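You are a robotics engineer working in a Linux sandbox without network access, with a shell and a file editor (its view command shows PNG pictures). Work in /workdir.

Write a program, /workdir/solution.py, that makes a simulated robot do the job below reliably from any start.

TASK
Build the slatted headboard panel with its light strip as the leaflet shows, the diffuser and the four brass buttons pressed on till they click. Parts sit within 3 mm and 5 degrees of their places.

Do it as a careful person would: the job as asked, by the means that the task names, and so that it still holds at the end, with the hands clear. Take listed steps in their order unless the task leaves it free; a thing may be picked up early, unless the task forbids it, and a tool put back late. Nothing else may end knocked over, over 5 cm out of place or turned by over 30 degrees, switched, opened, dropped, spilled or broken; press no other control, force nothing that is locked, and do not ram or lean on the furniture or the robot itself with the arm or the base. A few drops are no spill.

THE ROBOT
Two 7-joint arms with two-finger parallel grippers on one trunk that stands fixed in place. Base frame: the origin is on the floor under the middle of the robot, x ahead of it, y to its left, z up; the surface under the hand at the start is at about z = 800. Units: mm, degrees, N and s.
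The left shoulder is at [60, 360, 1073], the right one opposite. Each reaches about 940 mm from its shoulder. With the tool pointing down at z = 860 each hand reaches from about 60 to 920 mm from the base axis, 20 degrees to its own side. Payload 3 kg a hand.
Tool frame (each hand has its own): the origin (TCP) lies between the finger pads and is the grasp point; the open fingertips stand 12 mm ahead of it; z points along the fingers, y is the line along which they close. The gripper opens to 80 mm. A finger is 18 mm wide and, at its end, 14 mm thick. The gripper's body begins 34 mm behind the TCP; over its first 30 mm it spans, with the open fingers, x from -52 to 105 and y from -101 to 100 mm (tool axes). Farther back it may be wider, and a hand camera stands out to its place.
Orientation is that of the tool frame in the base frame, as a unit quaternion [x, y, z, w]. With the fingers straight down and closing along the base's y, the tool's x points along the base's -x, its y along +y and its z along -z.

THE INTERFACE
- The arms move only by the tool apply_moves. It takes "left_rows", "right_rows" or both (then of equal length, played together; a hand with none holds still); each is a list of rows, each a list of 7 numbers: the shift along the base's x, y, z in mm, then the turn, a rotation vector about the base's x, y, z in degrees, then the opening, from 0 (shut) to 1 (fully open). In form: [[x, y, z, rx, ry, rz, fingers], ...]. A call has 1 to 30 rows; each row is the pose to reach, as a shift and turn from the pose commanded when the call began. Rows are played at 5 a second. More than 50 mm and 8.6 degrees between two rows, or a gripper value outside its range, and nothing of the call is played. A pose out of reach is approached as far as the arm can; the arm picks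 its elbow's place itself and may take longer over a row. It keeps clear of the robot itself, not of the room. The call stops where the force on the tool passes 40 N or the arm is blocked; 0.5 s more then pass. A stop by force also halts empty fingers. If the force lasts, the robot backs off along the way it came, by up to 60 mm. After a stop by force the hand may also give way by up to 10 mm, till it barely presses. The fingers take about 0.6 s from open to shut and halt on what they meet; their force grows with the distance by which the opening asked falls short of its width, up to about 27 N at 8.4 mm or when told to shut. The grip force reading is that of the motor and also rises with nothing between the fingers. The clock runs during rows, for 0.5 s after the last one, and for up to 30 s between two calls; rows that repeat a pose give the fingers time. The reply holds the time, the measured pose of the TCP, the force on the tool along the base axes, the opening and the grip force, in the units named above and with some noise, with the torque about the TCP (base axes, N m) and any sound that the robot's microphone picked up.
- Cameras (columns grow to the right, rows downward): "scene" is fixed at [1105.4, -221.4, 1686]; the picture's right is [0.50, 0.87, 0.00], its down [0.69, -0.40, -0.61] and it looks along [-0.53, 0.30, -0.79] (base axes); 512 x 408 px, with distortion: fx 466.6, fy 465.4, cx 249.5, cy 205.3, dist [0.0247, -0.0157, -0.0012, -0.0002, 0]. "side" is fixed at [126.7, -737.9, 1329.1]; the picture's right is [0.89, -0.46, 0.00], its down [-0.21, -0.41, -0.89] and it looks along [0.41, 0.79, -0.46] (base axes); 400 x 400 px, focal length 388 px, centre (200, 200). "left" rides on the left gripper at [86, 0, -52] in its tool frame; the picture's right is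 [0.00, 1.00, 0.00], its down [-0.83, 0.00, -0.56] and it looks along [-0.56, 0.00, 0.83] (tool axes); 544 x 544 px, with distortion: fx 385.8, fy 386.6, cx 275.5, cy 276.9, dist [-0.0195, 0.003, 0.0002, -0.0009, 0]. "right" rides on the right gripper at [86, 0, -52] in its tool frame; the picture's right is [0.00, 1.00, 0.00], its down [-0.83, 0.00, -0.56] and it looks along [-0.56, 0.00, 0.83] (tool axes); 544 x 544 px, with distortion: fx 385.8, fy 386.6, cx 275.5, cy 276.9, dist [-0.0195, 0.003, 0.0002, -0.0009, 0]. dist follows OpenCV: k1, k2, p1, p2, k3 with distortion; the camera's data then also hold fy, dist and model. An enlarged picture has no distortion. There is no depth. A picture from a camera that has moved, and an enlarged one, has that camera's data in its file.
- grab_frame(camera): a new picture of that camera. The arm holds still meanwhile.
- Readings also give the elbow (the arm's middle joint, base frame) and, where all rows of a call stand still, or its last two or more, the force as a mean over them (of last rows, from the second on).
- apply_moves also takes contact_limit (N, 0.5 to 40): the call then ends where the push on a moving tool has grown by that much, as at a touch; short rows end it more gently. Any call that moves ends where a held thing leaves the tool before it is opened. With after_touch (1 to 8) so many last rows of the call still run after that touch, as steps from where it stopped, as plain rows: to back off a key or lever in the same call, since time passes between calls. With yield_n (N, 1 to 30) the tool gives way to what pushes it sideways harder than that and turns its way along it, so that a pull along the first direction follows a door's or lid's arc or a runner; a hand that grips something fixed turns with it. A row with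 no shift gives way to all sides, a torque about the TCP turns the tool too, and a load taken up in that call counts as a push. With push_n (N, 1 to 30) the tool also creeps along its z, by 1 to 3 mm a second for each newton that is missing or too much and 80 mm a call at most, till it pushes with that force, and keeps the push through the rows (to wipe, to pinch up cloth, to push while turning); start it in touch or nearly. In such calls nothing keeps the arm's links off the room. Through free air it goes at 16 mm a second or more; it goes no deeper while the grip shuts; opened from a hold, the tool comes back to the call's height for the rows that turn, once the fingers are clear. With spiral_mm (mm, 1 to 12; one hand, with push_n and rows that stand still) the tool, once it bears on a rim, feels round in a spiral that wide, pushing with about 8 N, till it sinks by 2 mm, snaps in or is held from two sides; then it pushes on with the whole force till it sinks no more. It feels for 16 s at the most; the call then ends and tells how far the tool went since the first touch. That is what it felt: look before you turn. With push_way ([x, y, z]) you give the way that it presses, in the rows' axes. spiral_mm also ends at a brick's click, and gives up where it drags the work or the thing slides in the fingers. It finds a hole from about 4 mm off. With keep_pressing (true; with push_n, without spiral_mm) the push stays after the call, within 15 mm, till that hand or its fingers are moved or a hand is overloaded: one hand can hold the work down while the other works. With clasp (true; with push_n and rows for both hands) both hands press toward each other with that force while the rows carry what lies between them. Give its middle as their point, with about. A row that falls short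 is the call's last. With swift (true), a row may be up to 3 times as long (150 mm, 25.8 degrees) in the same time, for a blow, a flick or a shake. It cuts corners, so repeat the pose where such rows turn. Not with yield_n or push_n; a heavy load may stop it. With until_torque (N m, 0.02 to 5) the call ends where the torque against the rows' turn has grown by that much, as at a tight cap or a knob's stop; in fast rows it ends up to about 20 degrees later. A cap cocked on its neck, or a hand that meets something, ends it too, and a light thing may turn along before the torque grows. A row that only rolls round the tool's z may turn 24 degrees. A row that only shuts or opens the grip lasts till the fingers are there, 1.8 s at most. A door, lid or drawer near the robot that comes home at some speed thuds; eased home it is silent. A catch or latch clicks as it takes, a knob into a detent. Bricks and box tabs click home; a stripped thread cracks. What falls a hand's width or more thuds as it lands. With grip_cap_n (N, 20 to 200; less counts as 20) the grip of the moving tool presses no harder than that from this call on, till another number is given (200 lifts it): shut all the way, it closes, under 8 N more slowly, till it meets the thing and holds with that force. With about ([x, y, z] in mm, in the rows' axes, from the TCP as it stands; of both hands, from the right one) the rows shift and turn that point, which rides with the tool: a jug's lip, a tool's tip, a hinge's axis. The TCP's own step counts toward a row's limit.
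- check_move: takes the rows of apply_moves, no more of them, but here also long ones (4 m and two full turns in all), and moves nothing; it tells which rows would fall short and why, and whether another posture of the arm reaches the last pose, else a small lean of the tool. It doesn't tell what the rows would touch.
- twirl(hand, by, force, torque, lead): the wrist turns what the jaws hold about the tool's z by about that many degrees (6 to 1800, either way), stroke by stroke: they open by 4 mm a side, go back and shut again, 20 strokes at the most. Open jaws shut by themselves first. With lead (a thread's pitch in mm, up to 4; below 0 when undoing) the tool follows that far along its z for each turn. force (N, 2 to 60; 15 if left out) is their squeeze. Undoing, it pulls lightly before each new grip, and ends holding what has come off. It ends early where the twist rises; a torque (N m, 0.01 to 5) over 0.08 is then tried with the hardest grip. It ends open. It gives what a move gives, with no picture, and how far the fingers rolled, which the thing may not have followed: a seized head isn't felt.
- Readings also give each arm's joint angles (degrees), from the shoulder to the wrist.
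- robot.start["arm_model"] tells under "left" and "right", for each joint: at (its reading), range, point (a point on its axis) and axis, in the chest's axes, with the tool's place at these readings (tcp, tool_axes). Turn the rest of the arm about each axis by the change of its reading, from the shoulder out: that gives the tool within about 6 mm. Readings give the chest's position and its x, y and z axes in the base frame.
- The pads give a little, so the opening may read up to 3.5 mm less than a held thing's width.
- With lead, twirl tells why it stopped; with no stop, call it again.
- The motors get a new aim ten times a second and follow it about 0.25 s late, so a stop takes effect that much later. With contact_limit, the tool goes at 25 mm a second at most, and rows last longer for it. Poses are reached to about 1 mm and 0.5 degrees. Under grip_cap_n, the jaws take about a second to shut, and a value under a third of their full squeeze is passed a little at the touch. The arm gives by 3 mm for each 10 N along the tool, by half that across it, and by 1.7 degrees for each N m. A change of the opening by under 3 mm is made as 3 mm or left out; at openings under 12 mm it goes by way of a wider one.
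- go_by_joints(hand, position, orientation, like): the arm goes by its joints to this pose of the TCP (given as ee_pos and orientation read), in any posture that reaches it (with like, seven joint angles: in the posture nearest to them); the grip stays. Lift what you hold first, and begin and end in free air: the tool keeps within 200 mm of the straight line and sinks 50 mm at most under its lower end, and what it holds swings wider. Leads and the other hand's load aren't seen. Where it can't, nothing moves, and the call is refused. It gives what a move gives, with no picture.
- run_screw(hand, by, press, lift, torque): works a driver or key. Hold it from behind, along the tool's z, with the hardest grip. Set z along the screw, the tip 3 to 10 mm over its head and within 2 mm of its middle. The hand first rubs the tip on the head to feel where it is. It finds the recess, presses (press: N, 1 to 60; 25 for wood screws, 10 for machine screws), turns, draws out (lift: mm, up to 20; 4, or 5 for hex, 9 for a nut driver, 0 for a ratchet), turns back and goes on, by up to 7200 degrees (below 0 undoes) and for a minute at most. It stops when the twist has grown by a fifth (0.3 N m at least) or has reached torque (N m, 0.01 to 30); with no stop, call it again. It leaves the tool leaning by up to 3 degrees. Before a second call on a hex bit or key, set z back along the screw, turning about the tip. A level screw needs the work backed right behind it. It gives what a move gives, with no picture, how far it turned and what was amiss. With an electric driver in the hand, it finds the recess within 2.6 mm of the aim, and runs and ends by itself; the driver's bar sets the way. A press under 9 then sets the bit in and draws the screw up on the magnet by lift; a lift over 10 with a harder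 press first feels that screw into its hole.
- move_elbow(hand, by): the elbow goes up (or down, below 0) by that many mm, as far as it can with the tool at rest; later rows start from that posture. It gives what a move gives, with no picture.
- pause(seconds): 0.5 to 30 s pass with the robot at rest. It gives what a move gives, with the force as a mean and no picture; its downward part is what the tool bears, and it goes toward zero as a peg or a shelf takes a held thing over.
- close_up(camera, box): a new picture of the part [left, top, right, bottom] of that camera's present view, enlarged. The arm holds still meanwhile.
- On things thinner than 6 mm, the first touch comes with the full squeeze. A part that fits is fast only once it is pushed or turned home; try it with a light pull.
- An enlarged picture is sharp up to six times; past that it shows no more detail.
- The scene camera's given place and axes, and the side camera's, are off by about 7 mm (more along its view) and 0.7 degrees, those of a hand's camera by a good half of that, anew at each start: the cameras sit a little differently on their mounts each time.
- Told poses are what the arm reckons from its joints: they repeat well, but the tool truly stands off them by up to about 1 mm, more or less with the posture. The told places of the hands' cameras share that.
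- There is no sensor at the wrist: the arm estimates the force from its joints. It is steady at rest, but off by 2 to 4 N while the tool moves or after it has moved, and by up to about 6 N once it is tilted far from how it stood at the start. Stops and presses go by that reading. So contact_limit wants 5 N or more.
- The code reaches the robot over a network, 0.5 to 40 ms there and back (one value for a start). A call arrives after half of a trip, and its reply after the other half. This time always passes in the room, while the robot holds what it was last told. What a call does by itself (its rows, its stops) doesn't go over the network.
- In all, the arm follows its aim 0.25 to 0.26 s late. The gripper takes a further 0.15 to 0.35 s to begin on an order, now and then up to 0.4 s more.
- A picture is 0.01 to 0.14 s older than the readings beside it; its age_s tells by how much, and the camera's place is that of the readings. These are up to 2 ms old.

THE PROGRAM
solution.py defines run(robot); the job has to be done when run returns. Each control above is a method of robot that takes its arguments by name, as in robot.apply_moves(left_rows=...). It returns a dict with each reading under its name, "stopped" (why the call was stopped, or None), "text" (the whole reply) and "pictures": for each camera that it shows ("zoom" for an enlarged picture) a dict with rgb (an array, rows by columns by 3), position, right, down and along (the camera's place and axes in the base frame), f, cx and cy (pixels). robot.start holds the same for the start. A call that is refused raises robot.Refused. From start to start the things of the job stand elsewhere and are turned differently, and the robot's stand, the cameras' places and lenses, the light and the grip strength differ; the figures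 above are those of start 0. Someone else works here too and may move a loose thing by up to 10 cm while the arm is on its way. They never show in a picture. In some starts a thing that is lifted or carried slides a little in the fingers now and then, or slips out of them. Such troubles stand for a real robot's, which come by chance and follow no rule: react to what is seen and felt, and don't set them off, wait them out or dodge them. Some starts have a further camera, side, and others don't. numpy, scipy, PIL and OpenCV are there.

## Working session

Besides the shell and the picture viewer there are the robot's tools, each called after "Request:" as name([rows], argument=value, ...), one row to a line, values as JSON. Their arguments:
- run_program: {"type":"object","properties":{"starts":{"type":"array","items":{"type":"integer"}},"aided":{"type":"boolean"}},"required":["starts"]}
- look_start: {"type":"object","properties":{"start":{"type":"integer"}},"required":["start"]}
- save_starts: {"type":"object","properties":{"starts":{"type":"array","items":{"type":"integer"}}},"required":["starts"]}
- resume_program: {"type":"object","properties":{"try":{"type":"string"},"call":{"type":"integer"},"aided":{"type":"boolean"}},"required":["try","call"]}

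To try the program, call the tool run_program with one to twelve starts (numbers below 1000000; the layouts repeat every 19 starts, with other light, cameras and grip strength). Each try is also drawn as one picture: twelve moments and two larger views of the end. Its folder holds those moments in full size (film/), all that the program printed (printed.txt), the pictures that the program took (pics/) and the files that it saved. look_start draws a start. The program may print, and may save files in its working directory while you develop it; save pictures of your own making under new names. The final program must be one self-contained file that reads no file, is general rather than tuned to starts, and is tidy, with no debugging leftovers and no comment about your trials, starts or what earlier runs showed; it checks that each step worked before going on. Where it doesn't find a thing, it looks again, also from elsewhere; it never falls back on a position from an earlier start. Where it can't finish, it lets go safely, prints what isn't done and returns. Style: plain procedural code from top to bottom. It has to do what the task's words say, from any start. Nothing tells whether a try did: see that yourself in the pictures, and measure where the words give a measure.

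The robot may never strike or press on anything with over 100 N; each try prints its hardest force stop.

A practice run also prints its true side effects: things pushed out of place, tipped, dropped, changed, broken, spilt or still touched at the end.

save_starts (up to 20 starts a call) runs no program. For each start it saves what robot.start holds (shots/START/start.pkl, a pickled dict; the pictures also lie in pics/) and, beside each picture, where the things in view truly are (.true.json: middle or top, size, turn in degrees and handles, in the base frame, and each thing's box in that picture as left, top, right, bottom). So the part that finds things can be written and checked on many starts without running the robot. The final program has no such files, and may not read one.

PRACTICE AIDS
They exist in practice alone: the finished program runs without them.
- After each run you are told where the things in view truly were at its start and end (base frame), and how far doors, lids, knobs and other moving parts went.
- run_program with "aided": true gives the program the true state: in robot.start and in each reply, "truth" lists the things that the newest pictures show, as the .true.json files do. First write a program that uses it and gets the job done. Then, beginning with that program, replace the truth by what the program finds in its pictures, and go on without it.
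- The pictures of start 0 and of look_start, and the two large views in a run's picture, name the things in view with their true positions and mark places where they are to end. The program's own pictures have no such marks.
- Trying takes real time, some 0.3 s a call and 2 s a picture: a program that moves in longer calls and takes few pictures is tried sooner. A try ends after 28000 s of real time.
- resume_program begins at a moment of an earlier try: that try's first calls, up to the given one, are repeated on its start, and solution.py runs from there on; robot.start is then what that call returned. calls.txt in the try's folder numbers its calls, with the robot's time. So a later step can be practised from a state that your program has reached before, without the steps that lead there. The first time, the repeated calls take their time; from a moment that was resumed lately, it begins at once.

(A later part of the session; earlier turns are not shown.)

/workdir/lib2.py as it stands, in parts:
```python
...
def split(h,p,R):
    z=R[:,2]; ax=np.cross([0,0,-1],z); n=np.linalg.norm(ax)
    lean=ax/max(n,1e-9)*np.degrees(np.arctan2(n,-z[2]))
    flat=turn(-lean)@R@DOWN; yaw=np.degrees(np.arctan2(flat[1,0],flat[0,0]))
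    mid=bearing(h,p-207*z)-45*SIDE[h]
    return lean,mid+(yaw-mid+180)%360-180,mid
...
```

Request:
run_program(starts=[166,175,176,177,178,179,180,181,182,183,184,185])

```text
start 166: the program ran to its end; ended at 1144 s after 598 calls; force stops 0; side effects: none; picture: runs/036_start166/film.png
truly, at the start (base frame, mm): notched batten middle [452.0, -220.0, 822.0], turned 0.0 degrees; oak capping rail middle [452.0, -330.0, 831.0], turned 0.0 degrees; notched batten middle [452.0, -273.0, 822.0], turned 0.0 degrees; oak capping rail middle [452.0, -392.0, 831.0], turned 0.0 degrees; walnut slat middle [322.0, 255.0, 825.0], turned 0.0 degrees; oak slat middle [373.0, 255.0, 825.0], turned 0.0 degrees; oak slat middle [424.0, 255.0, 825.0], turned 0.0 degrees; oak slat middle [475.0, 255.0, 825.0], turned 0.0 degrees; walnut slat middle [526.0, 255.0, 825.0], turned 0.0 degrees; oak slat middle [654.0, 308.0, 820.0], turned -62.0 degrees; aluminium light channel middle [384.0, 440.0, 820.0], turned 150.0 degrees; light strip middle [322.0, 68.0, 817.0], turned 0.0 degrees; opal diffuser middle [322.0, -108.0, 816.0], turned 0.0 degrees; brass cover button middle [467.0, -456.0, 819.0], turned -49.0 degrees; brass cover button middle [531.0, -442.0, 819.0], turned 166.0 degrees; brass cover button middle [363.0, -503.0, 807.0], turned -20.0 degrees
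truly, at the end (base frame, mm): notched batten middle [526.0, -21.0, 834.0], turned -90.0 degrees; oak capping rail middle [392.0, -21.0, 843.0], turned -90.0 degrees; notched batten middle [436.0, -21.0, 834.0], turned 90.0 degrees; oak capping rail middle [568.0, -21.0, 843.0], turned 90.0 degrees; walnut slat middle [481.0, 51.0, 842.0], turned -90.0 degrees; oak slat middle [481.0, 15.0, 842.0], turned -90.0 degrees; oak slat middle [481.0, -57.0, 842.0], turned -90.0 degrees; oak slat middle [480.0, -129.0, 842.0], turned -90.0 degrees; walnut slat middle [481.0, -93.0, 842.0], turned -90.0 degrees; oak slat middle [481.0, 87.0, 842.0], turned -90.0 degrees; aluminium light channel middle [481.0, -21.0, 838.0], turned 90.0 degrees; light strip middle [481.0, -21.0, 847.0], turned 90.0 degrees; opal diffuser middle [481.0, -21.0, 852.0], turned 90.0 degrees; brass cover button middle [387.0, -130.0, 870.0], turned -20.0 degrees; brass cover button middle [387.0, 90.0, 870.0], turned -44.0 degrees; brass cover button middle [573.0, 90.0, 870.0], turned -65.0 degrees

start 175: the program ran to its end; ended at 928 s after 492 calls; force stops 0; side effects: none; picture: runs/036_start175/film.png
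truly, at the start (base frame, mm): notched batten middle [602.0, -70.0, 822.0], turned 0.0 degrees; oak capping rail middle [602.0, -180.0, 831.0], turned 0.0 degrees; notched batten middle [643.0, -121.0, 822.0], turned -178.0 degrees; oak capping rail middle [602.0, -242.0, 831.0], turned 0.0 degrees; walnut slat middle [472.0, 405.0, 825.0], turned 0.0 degrees; oak slat middle [523.0, 405.0, 825.0], turned 0.0 degrees; oak slat middle [574.0, 405.0, 825.0], turned 0.0 degrees; oak slat middle [625.0, 405.0, 825.0], turned 0.0 degrees; walnut slat middle [676.0, 405.0, 825.0], turned 0.0 degrees; oak slat middle [727.0, 405.0, 825.0], turned 0.0 degrees; aluminium light channel middle [522.0, 530.0, 821.0], turned -102.0 degrees; light strip middle [472.0, 218.0, 817.0], turned 0.0 degrees; opal diffuser middle [472.0, 42.0, 816.0], turned 0.0 degrees; brass cover button middle [780.0, -202.0, 807.0], turned -162.0 degrees; brass cover button middle [694.0, -314.0, 819.0], turned 136.0 degrees; brass cover button middle [622.0, -335.0, 807.0], turned 79.0 degrees
truly, at the end (base frame, mm): notched batten middle [675.0, 129.0, 834.0], turned 90.0 degrees; oak capping rail middle [718.0, 130.0, 843.0], turned 90.0 degrees; notched batten middle [585.0, 129.0, 834.0], turned 90.0 degrees; oak capping rail middle [543.0, 129.0, 843.0], turned -90.0 degrees; walnut slat middle [630.0, 201.0, 842.0], turned 90.0 degrees; oak slat middle [630.0, 237.0, 842.0], turned 90.0 degrees; oak slat middle [631.0, 93.0, 842.0], turned 90.0 degrees; oak slat middle [631.0, 21.0, 842.0], turned -90.0 degrees; walnut slat middle [631.0, 57.0, 842.0], turned -90.0 degrees; oak slat middle [630.0, 165.0, 842.0], turned -90.0 degrees; aluminium light channel middle [630.0, 129.0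, 838.0], turned -90.0 degrees; light strip middle [631.0, 128.0, 847.0], turned 90.0 degrees; opal diffuser middle [630.0, 129.0, 852.0], turned 90.0 degrees; brass cover button middle [537.0, 239.0, 870.0], turned 108.0 degrees; brass cover button middle [724.0, 20.0, 870.0], turned 61.0 degrees; brass cover button middle [723.0, 240.0, 870.0], turned -147.0 degrees

start 176: the program ran to its end; ended at 933 s after 498 calls; force stops 0; side effects: none; picture: runs/036_start176/film.png
truly, at the start (base frame, mm): notched batten middle [502.0, -120.0, 822.0], turned 0.0 degrees; oak capping rail middle [502.0, -230.0, 831.0], turned 0.0 degrees; notched batten middle [502.0, -173.0, 822.0], turned 0.0 degrees; oak capping rail middle [502.0, -292.0, 831.0], turned 0.0 degrees; walnut slat middle [333.0, 449.0, 825.0], turned 170.0 degrees; oak slat middle [423.0, 355.0, 825.0], turned 0.0 degrees; oak slat middle [474.0, 355.0, 825.0], turned 0.0 degrees; oak slat middle [525.0, 355.0, 825.0], turned 0.0 degrees; walnut slat middle [576.0, 355.0, 825.0], turned 0.0 degrees; oak slat middle [627.0, 355.0, 825.0], turned 0.0 degrees; aluminium light channel middle [567.0, 506.0, 821.0], turned 99.0 degrees; light strip middle [372.0, 168.0, 817.0], turned 0.0 degrees; opal diffuser middle [372.0, -8.0, 816.0], turned 0.0 degrees; brass cover button middle [607.0, -391.0, 807.0], turned -104.0 degrees; brass cover button middle [671.0, -364.0, 807.0], turned -97.0 degrees; brass cover button middle [505.0, -394.0, 807.0], turned 127.0 degrees
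truly, at the end (base frame, mm): notched batten middle [576.0, 81.0, 834.0], turned 90.0 degrees; oak capping rail middle [618.0, 81.0, 843.0], turned 90.0 degrees; notched batten middle [486.0, 80.0, 834.0], turned 90.0 degrees; oak capping rail middle [443.0, 80.0, 843.0], turned -90.0 degrees; walnut slat middle [531.0, 153.0, 842.0], turned 91.0 degrees; oak slat middle [531.0, 189.0, 842.0], turned -90.0 degrees; oak slat middle [531.0, 45.0, 842.0], turned 90.0 degrees; oak slat middle [531.0, -28.0, 842.0], turned -90.0 degrees; walnut slat middle [531.0, 8.0, 842.0], turned -90.0 degrees; oak slat middle [531.0, 116.0, 842.0], turned -90.0 degrees; aluminium light channel middle [531.0, 80.0, 838.0], turned 90.0 degrees; light strip middle [531.0, 80.0, 847.0], turned 90.0 degrees; opal diffuser middle [531.0, 80.0, 852.0], turned 91.0 degrees; brass cover button middle [624.0, -29.0, 870.0], turned 61.0 degrees; brass cover button middle [623.0, 191.0, 870.0], turned 23.0 degrees; brass cover button middle [437.0, 190.0, 870.0], turned 126.0 degrees

start 177: the program ran to its end; ended at 933 s after 497 calls; force stops 0; side effects: none; picture: runs/036_start177/film.png
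truly, at the start (base frame, mm): notched batten middle [527.0, -18.0, 822.0], turned 178.0 degrees; oak capping rail middle [552.0, -130.0, 831.0], turned 0.0 degrees; notched batten middle [552.0, -73.0, 822.0], turned 0.0 degrees; oak capping rail middle [552.0, -192.0, 831.0], turned 0.0 degrees; walnut slat middle [422.0, 455.0, 825.0], turned 0.0 degrees; oak slat middle [473.0, 455.0, 825.0], turned 0.0 degrees; oak slat middle [524.0, 455.0, 825.0], turned 0.0 degrees; oak slat middle [575.0, 455.0, 825.0], turned 0.0 degrees; walnut slat middle [765.0, 485.0, 820.0], turned 46.0 degrees; oak slat middle [677.0, 455.0, 825.0], turned 0.0 degrees; aluminium light channel middle [520.0, 639.0, 819.0], turned -68.0 degrees; light strip middle [422.0, 268.0, 817.0], turned 0.0 degrees; opal diffuser middle [422.0, 92.0, 816.0], turned 0.0 degrees; brass cover button middle [502.0, -245.0, 819.0], turned -13.0 degrees; brass cover button middle [602.0, -286.0, 807.0], turned 149.0 degrees; brass cover button middle [616.0, -249.0, 819.0], turned -17.0 degrees
truly, at the end (base frame, mm): notched batten middle [625.0, 179.0, 834.0], turned -90.0 degrees; oak capping rail middle [668.0, 179.0, 843.0], turned 90.0 degrees; notched batten middle [535.0, 179.0, 834.0], turned -90.0 degrees; oak capping rail middle [493.0, 179.0, 843.0], turned -90.0 degrees; walnut slat middle [580.0, 107.0, 842.0], turned 90.0 degrees; oak slat middle [581.0, 287.0, 842.0], turned 90.0 degrees; oak slat middle [581.0, 143.0, 842.0], turned 90.0 degrees; oak slat middle [580.0, 70.0, 842.0], turned -90.0 degrees; walnut slat middle [581.0, 251.0, 842.0], turned 90.0 degrees; oak slat middle [581.0, 215.0, 842.0], turned 90.0 degrees; aluminium light channel middle [581.0, 178.0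, 838.0], turned -90.0 degrees; light strip middle [581.0, 179.0, 847.0], turned 90.0 degrees; opal diffuser middle [581.0, 178.0, 852.0], turned 90.0 degrees; brass cover button middle [487.0, 70.0, 870.0], turned -133.0 degrees; brass cover button middle [673.0, 69.0, 870.0], turned 134.0 degrees; brass cover button middle [487.0, 290.0, 870.0], turned 163.0 degrees

start 178: the program ran to its end; ended at 1665 s after 568 calls; force stops 0; side effects: none; picture: runs/036_start178/film.png
truly, at the start (base frame, mm): notched batten middle [552.0, -220.0, 822.0], turned 0.0 degrees; oak capping rail middle [552.0, -330.0, 831.0], turned 0.0 degrees; notched batten middle [513.0, -262.0, 822.0], turned -2.0 degrees; oak capping rail middle [552.0, -392.0, 831.0], turned 0.0 degrees; walnut slat middle [422.0, 255.0, 825.0], turned 0.0 degrees; oak slat middle [473.0, 255.0, 825.0], turned 0.0 degrees; oak slat middle [524.0, 255.0, 825.0], turned 0.0 degrees; oak slat middle [575.0, 255.0, 825.0], turned 0.0 degrees; walnut slat middle [626.0, 255.0, 825.0], turned 0.0 degrees; oak slat middle [737.0, 305.0, 810.0], turned -177.0 degrees; aluminium light channel middle [450.0, 402.0, 821.0], turned -120.0 degrees; light strip middle [422.0, 68.0, 817.0], turned 0.0 degrees; opal diffuser middle [422.0, -108.0, 816.0], turned 0.0 degrees; brass cover button middle [475.0, -465.0, 819.0], turned -71.0 degrees; brass cover button middle [738.0, -302.0, 807.0], turned -126.0 degrees; brass cover button middle [466.0, -505.0, 807.0], turned 135.0 degrees
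truly, at the end (base frame, mm): notched batten middle [624.0, -20.0, 834.0], turned 90.0 degrees; oak capping rail middle [552.0, -330.0, 831.0], turned 0.0 degrees; notched batten middle [534.0, -20.0, 834.0], turned -90.0 degrees; oak capping rail middle [552.0, -392.0, 831.0], turned 0.0 degrees; walnut slat middle [422.0, 255.0, 825.0], turned 0.0 degrees; oak slat middle [473.0, 255.0, 825.0], turned 0.0 degrees; oak slat middle [524.0, 255.0, 825.0], turned 0.0 degrees; oak slat middle [575.0, 255.0, 825.0], turned 0.0 degrees; walnut slat middle [626.0, 255.0, 825.0], turned 0.0 degrees; oak slat middle [737.0, 305.0, 810.0], turned -177.0 degrees; aluminium light channel middle [582.0, -20.0, 843.0], turned -90.0 degrees; light strip middle [548.0, -251.0, 819.0], turned 90.0 degrees; opal diffuser middle [426.0, -109.0, 816.0], turned 0.0 degrees; brass cover button middle [475.0, -465.0, 819.0], turned -71.0 degrees; brass cover button middle [738.0, -302.0, 807.0], turned -126.0 degrees; brass cover button middle [466.0, -505.0, 807.0], turned 135.0 degrees
Not done: strip, diffuser, oak slat, oak slat, oak slat, oak slat, walnut slat, walnut slat, rail, rail, button, button, button, button

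start 179: the program ran to its end; ended at 1080 s after 545 calls; force stops 0; side effects: none; picture: runs/036_start179/film.png
truly, at the start (base frame, mm): notched batten middle [602.0, -170.0, 822.0], turned 0.0 degrees; oak capping rail middle [602.0, -280.0, 831.0], turned 0.0 degrees; notched batten middle [602.0, -223.0, 822.0], turned 0.0 degrees; oak capping rail middle [602.0, -342.0, 831.0], turned 0.0 degrees; walnut slat middle [472.0, 305.0, 825.0], turned 0.0 degrees; oak slat middle [511.0, 511.0, 810.0], turned -83.0 degrees; oak slat middle [574.0, 305.0, 825.0], turned 0.0 degrees; oak slat middle [625.0, 305.0, 825.0], turned 0.0 degrees; walnut slat middle [676.0, 305.0, 825.0], turned 0.0 degrees; oak slat middle [808.0, 336.0, 814.0], turned 14.0 degrees; aluminium light channel middle [658.0, 486.0, 820.0], turned 162.0 degrees; light strip middle [472.0, 118.0, 817.0], turned 0.0 degrees; opal diffuser middle [472.0, -58.0, 816.0], turned 0.0 degrees; brass cover button middle [481.0, -441.0, 807.0], turned -136.0 degrees; brass cover button middle [528.0, -428.0, 809.0], turned -1.0 degrees; brass cover button middle [658.0, -440.0, 807.0], turned 124.0 degrees
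truly, at the end (base frame, mm): notched batten middle [676.0, 28.0, 834.0], turned 90.0 degrees; oak capping rail middle [718.0, 28.0, 843.0], turned 90.0 degrees; notched batten middle [586.0, 29.0, 834.0], turned 90.0 degrees; oak capping rail middle [542.0, 29.0, 843.0], turned -90.0 degrees; walnut slat middle [631.0, 100.0, 842.0], turned 90.0 degrees; oak slat middle [631.0, 137.0, 842.0], turned 90.0 degrees; oak slat middle [630.0, -7.0, 842.0], turned -90.0 degrees; oak slat middle [630.0, -79.0, 842.0], turned 90.0 degrees; walnut slat middle [630.0, -43.0, 842.0], turned 90.0 degrees; oak slat middle [631.0, 64.0, 842.0], turned 90.0 degrees; aluminium light channel middle [631.0, 29.0, 838.0], turned 90.0 degrees; light strip middle [631.0, 29.0, 847.0], turned 90.0 degrees; opal diffuser middle [631.0, 29.0, 852.0], turned 90.0 degrees; brass cover button middle [538.0, 139.0, 870.0], turned -136.0 degrees; brass cover button middle [537.0, -81.0, 870.0], turned -179.0 degrees; brass cover button middle [723.0, -81.0, 870.0], turned 109.0 degrees

start 180: the program ran to its end; ended at 913 s after 485 calls; force stops 0; side effects: none; picture: runs/036_start180/film.png
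truly, at the start (base frame, mm): notched batten middle [602.0, -120.0, 822.0], turned 0.0 degrees; oak capping rail middle [602.0, -230.0, 831.0], turned 0.0 degrees; notched batten middle [602.0, -173.0, 822.0], turned 0.0 degrees; oak capping rail middle [602.0, -292.0, 831.0], turned 0.0 degrees; walnut slat middle [513.0, 541.0, 824.0], turned 170.0 degrees; oak slat middle [523.0, 355.0, 825.0], turned 0.0 degrees; oak slat middle [574.0, 355.0, 825.0], turned 0.0 degrees; oak slat middle [625.0, 355.0, 825.0], turned 0.0 degrees; walnut slat middle [676.0, 355.0, 825.0], turned 0.0 degrees; oak slat middle [727.0, 355.0, 825.0], turned 0.0 degrees; aluminium light channel middle [715.0, 500.0, 821.0], turned 79.0 degrees; light strip middle [472.0, 168.0, 817.0], turned 0.0 degrees; opal diffuser middle [472.0, -8.0, 816.0], turned 0.0 degrees; brass cover button middle [765.0, -382.0, 807.0], turned 19.0 degrees; brass cover button middle [598.0, -367.0, 819.0], turned -4.0 degrees; brass cover button middle [536.0, -397.0, 807.0], turned 156.0 degrees
truly, at the end (base frame, mm): notched batten middle [675.0, 81.0, 834.0], turned 90.0 degrees; oak capping rail middle [719.0, 81.0, 843.0], turned 90.0 degrees; notched batten middle [585.0, 81.0, 834.0], turned -90.0 degrees; oak capping rail middle [542.0, 80.0, 843.0], turned -90.0 degrees; walnut slat middle [631.0, 153.0, 842.0], turned -90.0 degrees; oak slat middle [630.0, 189.0, 842.0], turned -90.0 degrees; oak slat middle [630.0, 45.0, 842.0], turned -89.0 degrees; oak slat middle [631.0, -27.0, 842.0], turned -90.0 degrees; walnut slat middle [631.0, 9.0, 842.0], turned -90.0 degrees; oak slat middle [630.0, 117.0, 842.0], turned 90.0 degrees; aluminium light channel middle [630.0, 81.0, 838.0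], turned 90.0 degrees; light strip middle [631.0, 81.0, 847.0], turned 91.0 degrees; opal diffuser middle [630.0, 81.0, 852.0], turned 91.0 degrees; brass cover button middle [724.0, -29.0, 870.0], turned 169.0 degrees; brass cover button middle [538.0, -30.0, 870.0], turned 83.0 degrees; brass cover button middle [538.0, 190.0, 870.0], turned -39.0 degrees

start 181: the program ran to its end; ended at 943 s after 491 calls; force stops 0; side effects: none; picture: runs/036_start181/film.png
truly, at the start (base frame, mm): notched batten middle [552.0, -170.0, 822.0], turned 0.0 degrees; oak capping rail middle [552.0, -280.0, 831.0], turned 0.0 degrees; notched batten middle [552.0, -223.0, 822.0], turned 0.0 degrees; oak capping rail middle [552.0, -342.0, 831.0], turned 0.0 degrees; walnut slat middle [422.0, 305.0, 825.0], turned 0.0 degrees; oak slat middle [611.0, 470.0, 825.0], turned 89.0 degrees; oak slat middle [524.0, 305.0, 825.0], turned 0.0 degrees; oak slat middle [575.0, 305.0, 825.0], turned 0.0 degrees; walnut slat middle [626.0, 305.0, 825.0], turned 0.0 degrees; oak slat middle [677.0, 305.0, 825.0], turned 0.0 degrees; aluminium light channel middle [590.0, 421.0, 821.0], turned -87.0 degrees; light strip middle [422.0, 118.0, 817.0], turned 0.0 degrees; opal diffuser middle [422.0, -58.0, 816.0], turned 0.0 degrees; brass cover button middle [688.0, -397.0, 819.0], turned -17.0 degrees; brass cover button middle [710.0, -439.0, 807.0], turned -88.0 degrees; brass cover button middle [475.0, -452.0, 807.0], turned -100.0 degrees
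truly, at the end (base frame, mm): notched batten middle [535.0, 31.0, 834.0], turned -90.0 degrees; oak capping rail middle [668.0, 30.0, 843.0], turned 90.0 degrees; notched batten middle [625.0, 31.0, 834.0], turned 90.0 degrees; oak capping rail middle [492.0, 30.0, 843.0], turned -90.0 degrees; walnut slat middle [580.0, 103.0, 842.0], turned 90.0 degrees; oak slat middle [580.0, 139.0, 842.0], turned 90.0 degrees; oak slat middle [580.0, -5.0, 842.0], turned -90.0 degrees; oak slat middle [580.0, -78.0, 842.0], turned 90.0 degrees; walnut slat middle [580.0, -41.0, 842.0], turned -90.0 degrees; oak slat middle [580.0, 66.0, 842.0], turned 90.0 degrees; aluminium light channel middle [580.0, 31.0, 838.0], turned -90.0 degrees; light strip middle [580.0, 31.0, 847.0], turned 90.0 degrees; opal diffuser middle [580.0, 31.0, 852.0], turned 90.0 degrees; brass cover button middle [487.0, 140.0, 870.0], turned 117.0 degrees; brass cover button middle [673.0, -80.0, 870.0], turned 32.0 degrees; brass cover button middle [673.0, 140.0, 870.0], turned 178.0 degrees

start 182: the program ran to its end; ended at 973 s after 507 calls; force stops 0; side effects: none; picture: runs/036_start182/film.png
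truly, at the start (base frame, mm): notched batten middle [502.0, -70.0, 822.0], turned 0.0 degrees; oak capping rail middle [502.0, -180.0, 831.0], turned 0.0 degrees; notched batten middle [502.0, -123.0, 822.0], turned 0.0 degrees; oak capping rail middle [502.0, -242.0, 831.0], turned 0.0 degrees; walnut slat middle [372.0, 405.0, 825.0], turned 0.0 degrees; oak slat middle [423.0, 405.0, 825.0], turned 0.0 degrees; oak slat middle [474.0, 405.0, 825.0], turned 0.0 degrees; oak slat middle [525.0, 405.0, 825.0], turned 0.0 degrees; walnut slat middle [708.0, 452.0, 810.0], turned 23.0 degrees; oak slat middle [627.0, 405.0, 825.0], turned 0.0 degrees; aluminium light channel middle [502.0, 600.0, 809.0], turned -90.0 degrees; light strip middle [372.0, 218.0, 817.0], turned 0.0 degrees; opal diffuser middle [372.0, 42.0, 816.0], turned 0.0 degrees; brass cover button middle [474.0, -335.0, 807.0], turned 170.0 degrees; brass cover button middle [648.0, -297.0, 819.0], turned -53.0 degrees; brass cover button middle [688.0, -201.0, 807.0], turned 100.0 degrees
truly, at the end (base frame, mm): notched batten middle [576.0, 130.0, 834.0], turned -90.0 degrees; oak capping rail middle [618.0, 130.0, 843.0], turned 90.0 degrees; notched batten middle [486.0, 130.0, 834.0], turned -90.0 degrees; oak capping rail middle [442.0, 129.0, 843.0], turned -90.0 degrees; walnut slat middle [531.0, 58.0, 842.0], turned 90.0 degrees; oak slat middle [531.0, 238.0, 842.0], turned 90.0 degrees; oak slat middle [531.0, 95.0, 842.0], turned -90.0 degrees; oak slat middle [530.0, 22.0, 842.0], turned 90.0 degrees; walnut slat middle [531.0, 203.0, 842.0], turned -90.0 degrees; oak slat middle [531.0, 166.0, 842.0], turned -90.0 degrees; aluminium light channel middle [531.0, 130.0,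 838.0], turned -90.0 degrees; light strip middle [531.0, 130.0, 847.0], turned 90.0 degrees; opal diffuser middle [531.0, 130.0, 852.0], turned 90.0 degrees; brass cover button middle [437.0, 240.0, 870.0], turned 4.0 degrees; brass cover button middle [623.0, 20.0, 870.0], turned 4.0 degrees; brass cover button middle [437.0, 20.0, 870.0], turned 12.0 degrees

start 183: the program ran to its end; ended at 924 s after 504 calls; force stops 0; side effects: none; picture: runs/036_start183/film.png
truly, at the start (base frame, mm): notched batten middle [452.0, -120.0, 822.0], turned 0.0 degrees; oak capping rail middle [452.0, -230.0, 831.0], turned 0.0 degrees; notched batten middle [452.0, -173.0, 822.0], turned 0.0 degrees; oak capping rail middle [452.0, -292.0, 831.0], turned 0.0 degrees; walnut slat middle [322.0, 355.0, 825.0], turned 0.0 degrees; oak slat middle [344.0, 487.0, 825.0], turned 85.0 degrees; oak slat middle [424.0, 355.0, 825.0], turned 0.0 degrees; oak slat middle [475.0, 355.0, 825.0], turned 0.0 degrees; walnut slat middle [526.0, 355.0, 825.0], turned 0.0 degrees; oak slat middle [577.0, 355.0, 825.0], turned 0.0 degrees; aluminium light channel middle [523.0, 533.0, 820.0], turned 127.0 degrees; light strip middle [322.0, 168.0, 817.0], turned 0.0 degrees; opal diffuser middle [322.0, -8.0, 816.0], turned 0.0 degrees; brass cover button middle [537.0, -382.0, 807.0], turned -42.0 degrees; brass cover button middle [388.0, -394.0, 807.0], turned 67.0 degrees; brass cover button middle [600.0, -350.0, 819.0], turned 46.0 degrees
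truly, at the end (base frame, mm): notched batten middle [525.0, 81.0, 834.0], turned 90.0 degrees; oak capping rail middle [567.0, 80.0, 843.0], turned 90.0 degrees; notched batten middle [434.0, 81.0, 834.0], turned 90.0 degrees; oak capping rail middle [391.0, 80.0, 843.0], turned -90.0 degrees; walnut slat middle [480.0, 153.0, 842.0], turned 90.0 degrees; oak slat middle [480.0, 189.0, 842.0], turned 90.0 degrees; oak slat middle [479.0, 45.0, 842.0], turned -90.0 degrees; oak slat middle [480.0, -28.0, 842.0], turned -90.0 degrees; walnut slat middle [479.0, 9.0, 842.0], turned -90.0 degrees; oak slat middle [480.0, 116.0, 842.0], turned -90.0 degrees; aluminium light channel middle [480.0, 80.0, 838.0], turned 90.0 degrees; light strip middle [480.0, 80.0, 847.0], turned 90.0 degrees; opal diffuser middle [480.0, 80.0, 852.0], turned 90.0 degrees; brass cover button middle [573.0, -30.0, 870.0], turned 123.0 degrees; brass cover button middle [572.0, 190.0, 870.0], turned -112.0 degrees; brass cover button middle [386.0, 190.0, 870.0], turned 121.0 degrees

start 184: the program ran to its end; ended at 966 s after 527 calls; force stops 0; side effects: none; picture: runs/036_start184/film.png
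truly, at the start (base frame, mm): notched batten middle [502.0, -120.0, 822.0], turned 0.0 degrees; oak capping rail middle [502.0, -230.0, 831.0], turned 0.0 degrees; notched batten middle [502.0, -173.0, 822.0], turned 0.0 degrees; oak capping rail middle [502.0, -292.0, 831.0], turned 0.0 degrees; walnut slat middle [372.0, 355.0, 825.0], turned 0.0 degrees; oak slat middle [423.0, 355.0, 825.0], turned 0.0 degrees; oak slat middle [474.0, 355.0, 825.0], turned 0.0 degrees; oak slat middle [525.0, 355.0, 825.0], turned 0.0 degrees; walnut slat middle [576.0, 355.0, 825.0], turned 0.0 degrees; oak slat middle [705.0, 402.0, 814.0], turned 154.0 degrees; aluminium light channel middle [565.0, 540.0, 818.0], turned 111.0 degrees; light strip middle [372.0, 168.0, 817.0], turned 0.0 degrees; opal diffuser middle [372.0, -8.0, 816.0], turned 0.0 degrees; brass cover button middle [400.0, -345.0, 819.0], turned -90.0 degrees; brass cover button middle [399.0, -402.0, 807.0], turned -116.0 degrees; brass cover button middle [540.0, -402.0, 807.0], turned 134.0 degrees
truly, at the end (base frame, mm): notched batten middle [576.0, 79.0, 834.0], turned 90.0 degrees; oak capping rail middle [618.0, 80.0, 843.0], turned 90.0 degrees; notched batten middle [486.0, 79.0, 834.0], turned 90.0 degrees; oak capping rail middle [442.0, 79.0, 843.0], turned -90.0 degrees; walnut slat middle [530.0, 152.0, 842.0], turned 90.0 degrees; oak slat middle [531.0, 115.0, 842.0], turned -90.0 degrees; oak slat middle [530.0, 44.0, 842.0], turned 90.0 degrees; oak slat middle [531.0, -29.0, 842.0], turned 90.0 degrees; walnut slat middle [531.0, 7.0, 842.0], turned -90.0 degrees; oak slat middle [530.0, 188.0, 842.0], turned 90.0 degrees; aluminium light channel middle [531.0, 79.0, 838.0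], turned 90.0 degrees; light strip middle [531.0, 79.0, 847.0], turned 90.0 degrees; opal diffuser middle [531.0, 79.0, 852.0], turned 90.0 degrees; brass cover button middle [438.0, -30.0, 870.0], turned -135.0 degrees; brass cover button middle [623.0, 190.0, 870.0], turned -162.0 degrees; brass cover button middle [624.0, -30.0, 870.0], turned 23.0 degrees

start 185: the program ran to its end; ended at 906 s after 481 calls; force stops 0; side effects: none; picture: runs/036_start185/film.png
truly, at the start (base frame, mm): notched batten middle [452.0, -220.0, 822.0], turned 0.0 degrees; oak capping rail middle [452.0, -330.0, 831.0], turned 0.0 degrees; notched batten middle [452.0, -273.0, 822.0], turned 0.0 degrees; oak capping rail middle [452.0, -392.0, 831.0], turned 0.0 degrees; walnut slat middle [322.0, 255.0, 825.0], turned 0.0 degrees; oak slat middle [373.0, 255.0, 825.0], turned 0.0 degrees; oak slat middle [424.0, 255.0, 825.0], turned 0.0 degrees; oak slat middle [475.0, 255.0, 825.0], turned 0.0 degrees; walnut slat middle [526.0, 255.0, 825.0], turned 0.0 degrees; oak slat middle [654.0, 308.0, 820.0], turned -62.0 degrees; aluminium light channel middle [384.0, 440.0, 820.0], turned 150.0 degrees; light strip middle [322.0, 68.0, 817.0], turned 0.0 degrees; opal diffuser middle [322.0, -108.0, 816.0], turned 0.0 degrees; brass cover button middle [467.0, -456.0, 819.0], turned -49.0 degrees; brass cover button middle [531.0, -442.0, 819.0], turned 166.0 degrees; brass cover button middle [363.0, -503.0, 807.0], turned -20.0 degrees
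truly, at the end (base frame, mm): notched batten middle [526.0, -20.0, 834.0], turned -90.0 degrees; oak capping rail middle [568.0, -20.0, 843.0], turned 90.0 degrees; notched batten middle [436.0, -20.0, 834.0], turned -90.0 degrees; oak capping rail middle [393.0, -20.0, 843.0], turned -90.0 degrees; walnut slat middle [481.0, 52.0, 842.0], turned -90.0 degrees; oak slat middle [481.0, 16.0, 842.0], turned -90.0 degrees; oak slat middle [481.0, -56.0, 842.0], turned 90.0 degrees; oak slat middle [481.0, -128.0, 842.0], turned -90.0 degrees; walnut slat middle [481.0, -92.0, 842.0], turned -90.0 degrees; oak slat middle [481.0, 88.0, 842.0], turned -90.0 degrees; aluminium light channel middle [481.0, -20.0, 838.0], turned 90.0 degrees; light strip middle [482.0, -20.0, 847.0], turned 90.0 degrees; opal diffuser middle [481.0, -20.0, 852.0], turned 90.0 degrees; brass cover button middle [387.0, -130.0, 870.0], turned -20.0 degrees; brass cover button middle [387.0, 90.0, 870.0], turned -45.0 degrees; brass cover button middle [573.0, 90.0, 870.0], turned -65.0 degrees
```

```bash
cd /workdir; ls runs/036_start178 runs/036_start178/pics | head -120; cat runs/036_start178/printed.txt; cut -c1-150 runs/036_start178/calls.txt | sed -n 90,200p
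```

```text
runs/036_start178:
calls.txt
film
film.png
pics
printed.txt
solution.py

runs/036_start178/pics:
000_left.json
000_left.png
000_right.json
000_right.png
000_scene.json
000_scene.png
000_side.json
000_side.png
006_left.json
006_left.png
009_left.json
009_left.png
011_left.json
011_left.png
014_left.json
014_left.png
016_left.json
016_left.png
018_left.json
018_left.png
021_left.json
021_left.png
023_left.json
023_left.png
025_left.json
025_left.png
028_left.json
028_left.png
034_right.json
034_right.png
036_right.json
036_right.png
039_right.json
039_right.png
041_right.json
041_right.png
043_right.json
043_right.png
046_right.json
046_right.png
048_right.json
048_right.png
051_right.json
051_right.png
053_right.json
053_right.png
056_right.json
056_right.png
058_right.json
058_right.png
061_right.json
061_right.png
063_right.json
063_right.png
066_right.json
066_right.png
068_right.json
068_right.png
071_right.json
071_right.png
080_right.json
080_right.png
089_right.json
089_right.png
092_right.json
092_right.png
094_right.json
094_right.png
096_right.json
096_right.png
099_right.json
099_right.png
110_right.json
110_right.png
118_right.json
118_right.png
120_right.json
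120_right.png
124_left.json
124_left.png
126_left.json
126_left.png
128_left.json
128_left.png
138_left.json
138_left.png
147_left.json
147_left.png
149_left.json
149_left.png
152_right.json
152_right.png
154_right.json
154_right.png
157_right.json
157_right.png
159_right.json
159_right.png
161_right.json
161_right.png
163_right.json
163_right.png
166_right.json
166_right.png
168_right.json
168_right.png
171_right.json
171_right.png
173_right.json
173_right.png
176_left.json
Not done: strip, diffuser, oak slat, oak slat, oak slat, oak slat, walnut slat, walnut slat, rail, rail, button, button, button, button
90 277.1 s go_by_joints
91 280.5 s apply_moves
92 280.5 s grab_frame
93 281.7 s apply_moves
94 283.2 s apply_moves
95 284.1 s apply_moves
96 286.5 s apply_moves
97 288.3 s apply_moves
98 289.2 s apply_moves
99 291.1 s apply_moves
100 291.1 s grab_frame
101 294.1 s apply_moves
102 294.1 s grab_frame
103 298.7 s apply_moves
104 301.1 s apply_moves
105 301.1 s grab_frame
106 303.9 s apply_moves
107 304.0 s grab_frame
108 309.9 s apply_moves
109 309.9 s grab_frame
110 311.4 s apply_moves
111 312.3 s apply_moves
112 315.0 s apply_moves
113 316.5 s apply_moves
114 317.8 s apply_moves
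115 319.2 s apply_moves
116 322.6 s apply_moves
117 323.8 s apply_moves
118 323.8 s grab_frame
119 324.9 s apply_moves
120 326.4 s apply_moves
121 327.4 s apply_moves
122 329.7 s apply_moves
123 331.1 s apply_moves
124 332.0 s apply_moves
125 333.3 s apply_moves
126 333.3 s grab_frame
127 336.3 s apply_moves
128 336.3 s grab_frame
129 340.9 s apply_moves
130 345.7 s apply_moves
131 345.7 s grab_frame
132 349.3 s apply_moves
133 349.3 s grab_frame
134 351.6 s apply_moves
135 351.6 s grab_frame
136 354.6 s apply_moves
137 354.6 s grab_frame
138 363.8 s apply_moves
139 363.8 s grab_frame
140 366.8 s apply_moves
141 366.9 s grab_frame
142 387.3 s apply_moves
143 387.3 s grab_frame
144 390.3 s apply_moves
145 390.3 s grab_frame
146 410.0 s apply_moves
147 410.0 s grab_frame
148 412.8 s apply_moves
149 412.9 s grab_frame
150 423.3 s apply_moves
151 426.2 s apply_moves
152 426.3 s grab_frame
153 429.3 s apply_moves
154 429.3 s grab_frame
155 447.1 s apply_moves
156 449.9 s apply_moves
157 449.9 s grab_frame
158 452.9 s apply_moves
159 452.9 s grab_frame
160 471.7 s apply_moves
161 471.7 s grab_frame
162 474.5 s apply_moves
163 474.5 s grab_frame
164 484.5 s apply_moves
165 484.6 s grab_frame
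166 487.6 s apply_moves
167 487.6 s grab_frame
168 514.6 s apply_moves
169 514.6 s grab_frame
170 517.5 s apply_moves
171 517.5 s grab_frame
172 530.8 s apply_moves
173 533.8 s apply_moves
174 533.8 s grab_frame
175 536.8 s apply_moves
176 536.8 s grab_frame
177 544.0 s apply_moves
178 545.2 s apply_moves
179 545.2 s grab_frame
180 548.2 s apply_moves
181 548.2 s grab_frame
182 558.9 s apply_moves
183 561.7 s apply_moves
184 563.6 s apply_moves
185 563.6 s grab_frame
186 566.6 s apply_moves
187 566.7 s grab_frame
188 576.1 s apply_moves
189 578.5 s go_by_joints
190 580.6 s apply_moves
191 580.6 s grab_frame
192 583.6 s apply_moves
193 583.6 s grab_frame
194 601.7 s apply_moves
195 601.7 s grab_frame
196 604.5 s apply_moves
197 604.5 s grab_frame
198 613.8 s apply_moves
199 613.8 s grab_frame
200 616.8 s apply_moves
```

View /workdir/runs/036_start178/film.png

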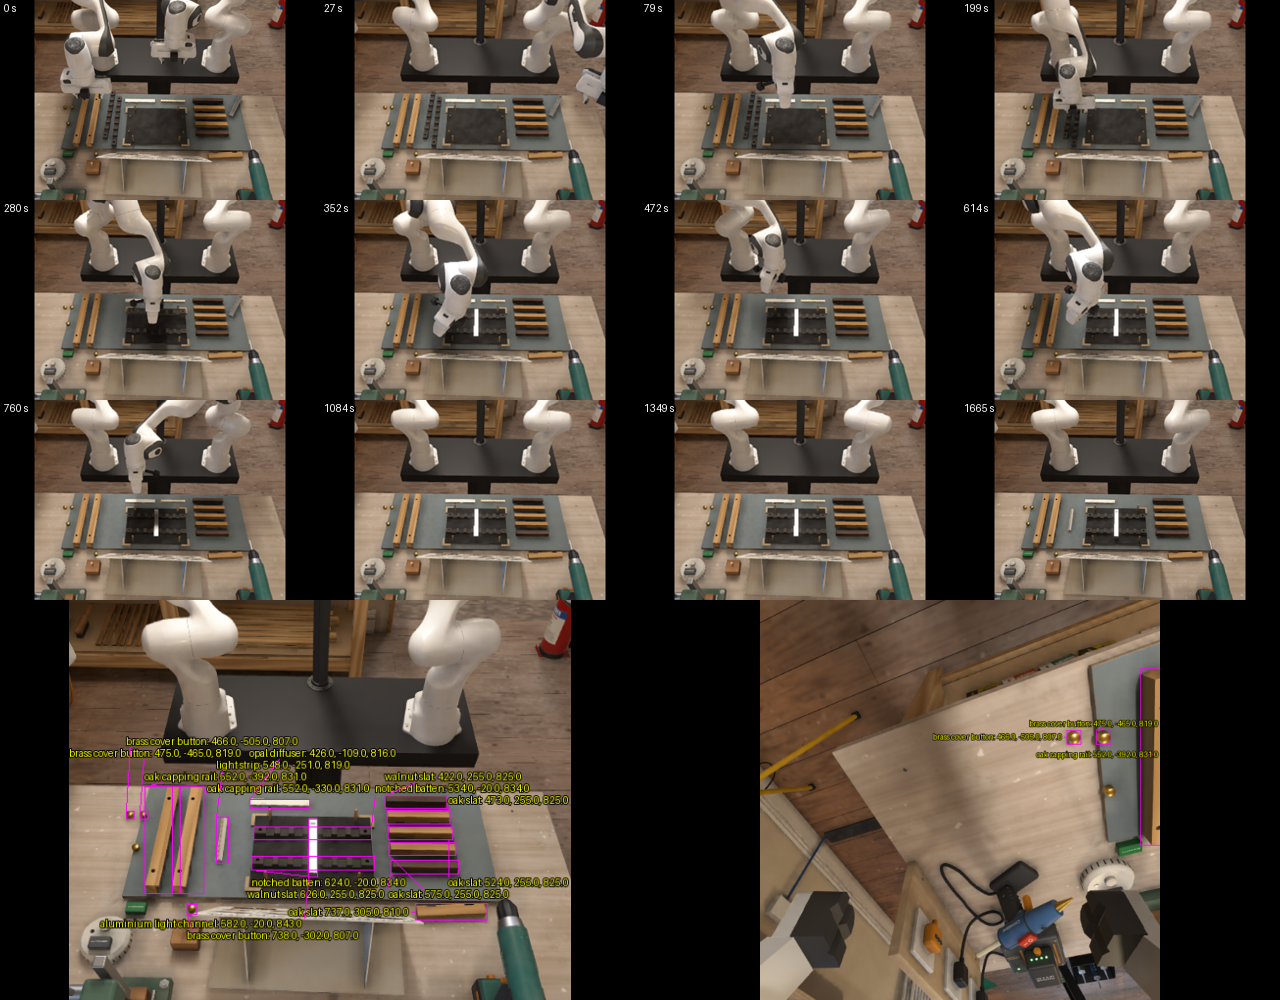

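```bash
cd /workdir; python - <<'EOF'
from PIL import Image, ImageDraw
import glob
fs=sorted(glob.glob('runs/036_start178/pics/*.png'))
fs=[f for f in fs if 118<=int(f.split('/')[-1][:3])<=160]
print(fs)
W=Image.new('RGB',(4*480,3*480))
for i,f in enumerate(fs[:12]):
    im=Image.open(f).resize((480,480)); ImageDraw.Draw(im).text((5,5),f.split('/')[-1],fill='yellow'); W.paste(im,(i%4*480,i//4*480))
W.save('v/a.png')
EOF
```

```text
['runs/036_start178/pics/118_right.png', 'runs/036_start178/pics/120_right.png', 'runs/036_start178/pics/124_left.png', 'runs/036_start178/pics/126_left.png', 'runs/036_start178/pics/128_left.png', 'runs/036_start178/pics/138_left.png', 'runs/036_start178/pics/147_left.png', 'runs/036_start178/pics/149_left.png', 'runs/036_start178/pics/152_right.png', 'runs/036_start178/pics/154_right.png', 'runs/036_start178/pics/157_right.png', 'runs/036_start178/pics/159_right.png']
```

View /workdir/v/a.png

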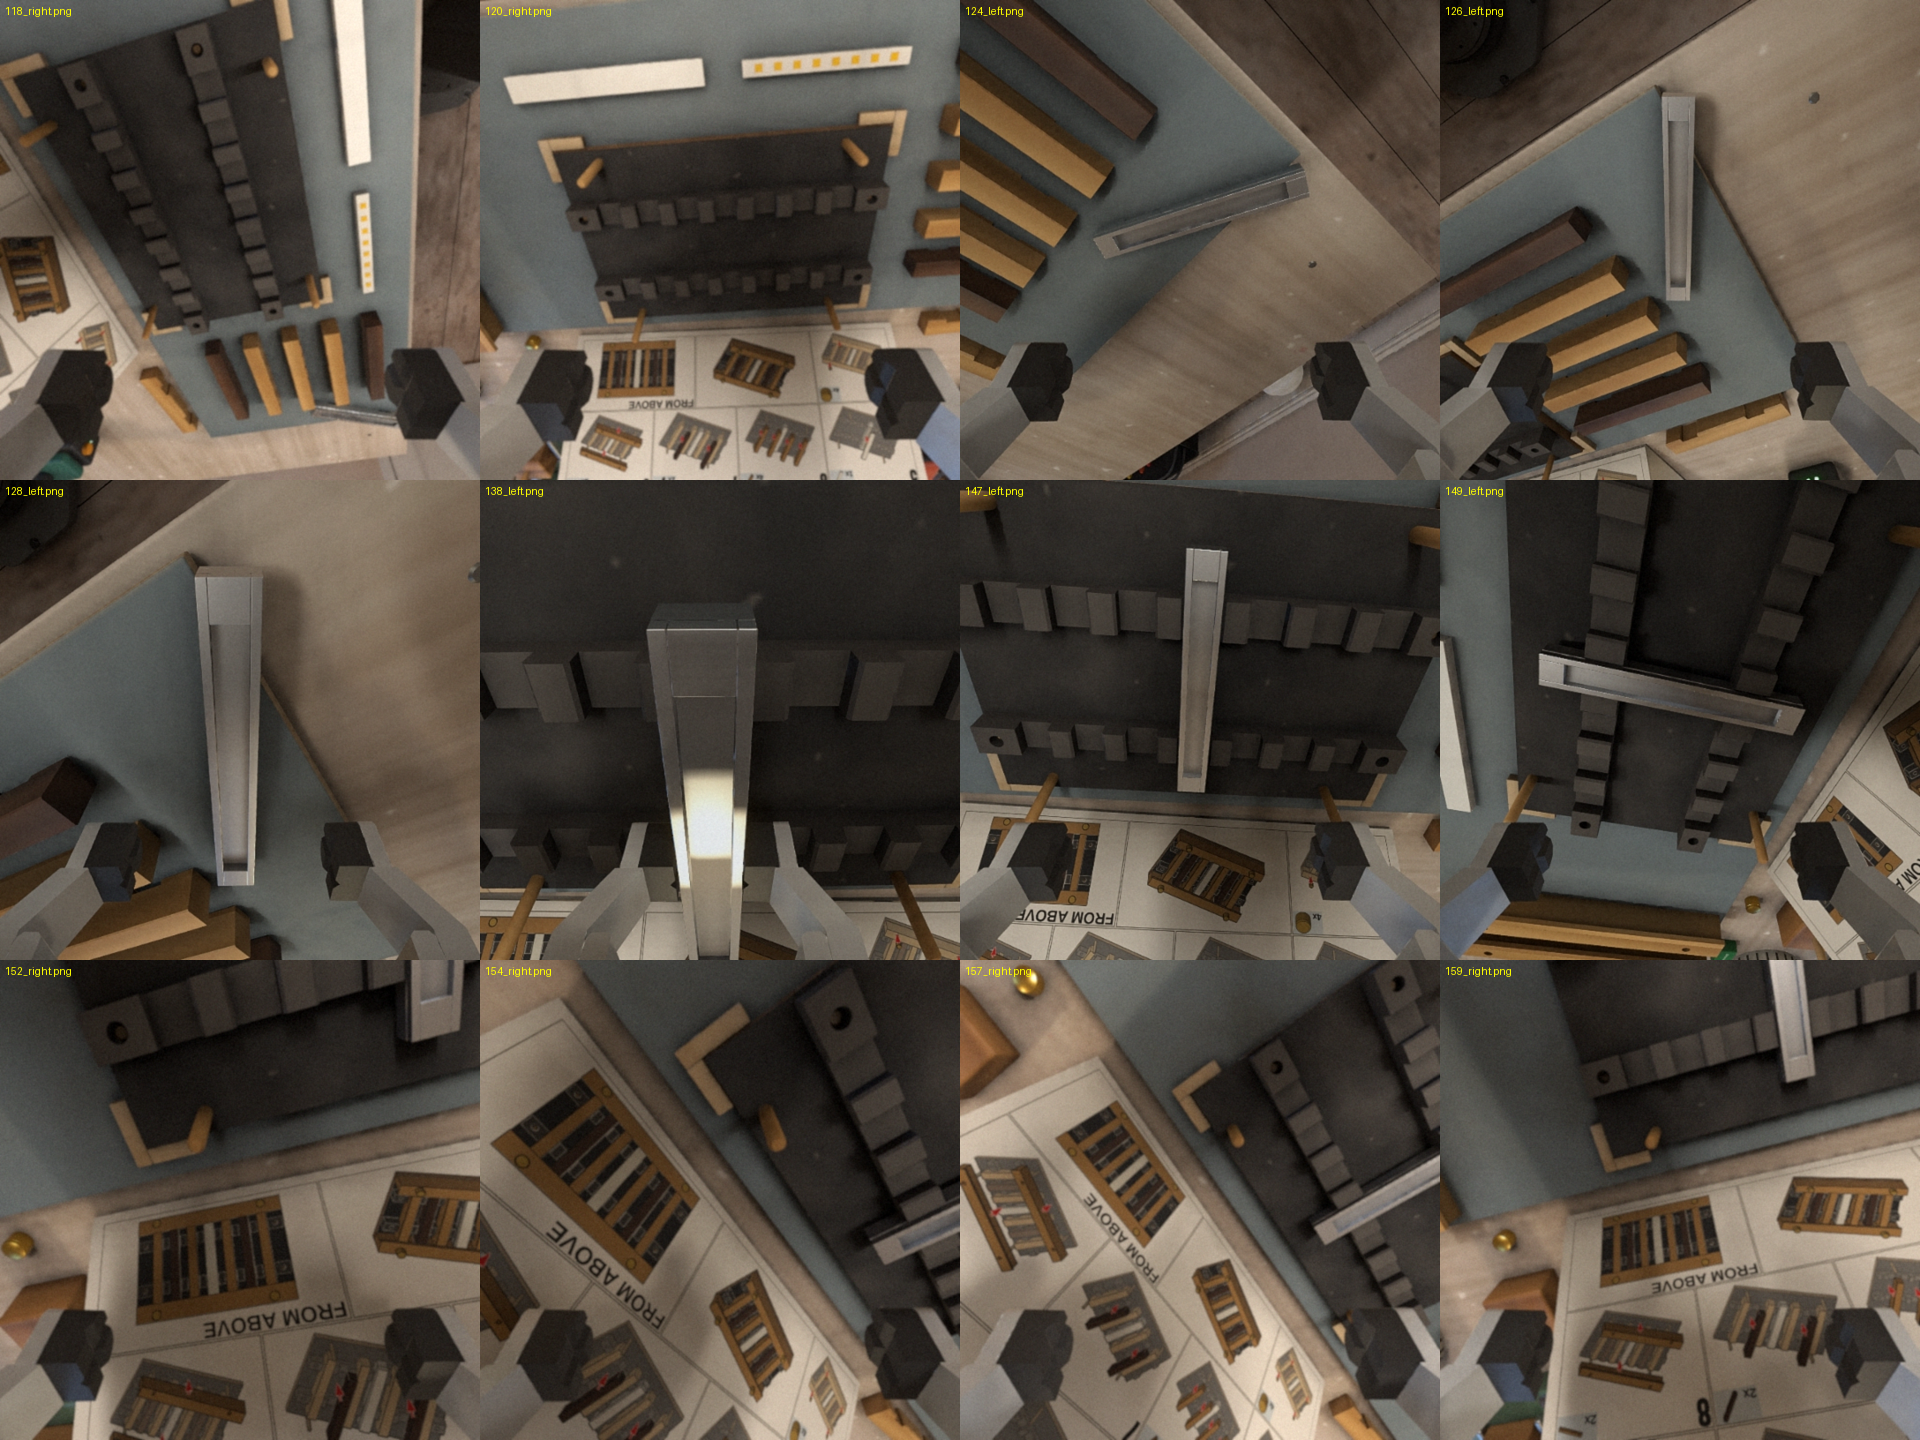

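```bash
cd /workdir; python - <<'EOF'
from PIL import Image, ImageDraw
import glob
fs=sorted(glob.glob('runs/036_start178/pics/*.png'))
fs=[f for f in fs if 160<int(f.split('/')[-1][:3])]
print(len(fs),[f.split('/')[-1][:5] for f in fs])
for k,name in ((0,'a'),(1,'b')):
  W=Image.new('RGB',(8*250,6*250))
  for i,f in enumerate(fs[48*k:48*k+48]):
    im=Image.open(f).resize((250,250)); ImageDraw.Draw(im).text((5,5),f.split('/')[-1],fill='yellow'); W.paste(im,(i%8*250,i//8*250))
  W.save(f'v/{name}.png')
EOF
```

```text
157 ['161_r', '163_r', '166_r', '168_r', '171_r', '173_r', '176_l', '178_l', '182_r', '184_r', '187_r', '189_r', '191_r', '193_r', '196_r', '198_r', '201_l', '203_l', '207_l', '209_l', '213_r', '215_r', '220_r', '222_r', '224_r', '226_r', '229_r', '231_r', '233_r', '235_r', '238_l', '240_l', '244_r', '248_r', '250_r', '252_r', '254_r', '261_r', '263_r', '266_l', '273_l', '276_l', '278_l', '284_l', '286_l', '293_l', '296_l', '298_l', '300_l', '303_r', '305_r', '308_r', '310_r', '312_r', '314_r', '317_r', '319_r', '322_l', '324_l', '326_l', '328_l', '330_l', '332_l', '336_r', '338_r', '340_r', '342_r', '344_r', '346_r', '348_r', '350_r', '353_r', '355_r', '357_r', '359_r', '362_l', '364_l', '366_l', '368_l', '372_r', '374_r', '376_r', '378_r', '380_r', '386_r', '388_r', '392_l', '398_l', '400_l', '402_l', '408_l', '410_l', '417_l', '420_l', '422_l', '424_l', '427_r', '429_r', '431_r', '434_r', '436_r', '438_r', '440_r', '442_r', '445_l', '448_l', '450_l', '452_l', '455_r', '457_r', '459_r', '461_r', '463_r', '465_r', '467_r', '469_r', '473_l', '475_l', '477_l', '479_l', '482_r', '484_r', '486_r', '488_r', '490_r', '492_r', '494_r', '498_l', '506_l', '508_l', '510_l', '517_l', '519_l', '527_l', '529_l', '532_l', '534_l', '536_l', '538_l', '540_l', '548_l', '556_l',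 '558_l', '560_l', '562_l', '564_l', '573_l', '578_l', '580_l', '582_l', '590_l', '595_l', '597_l', '599_l', '607_l', '612_l', '614_l']
```

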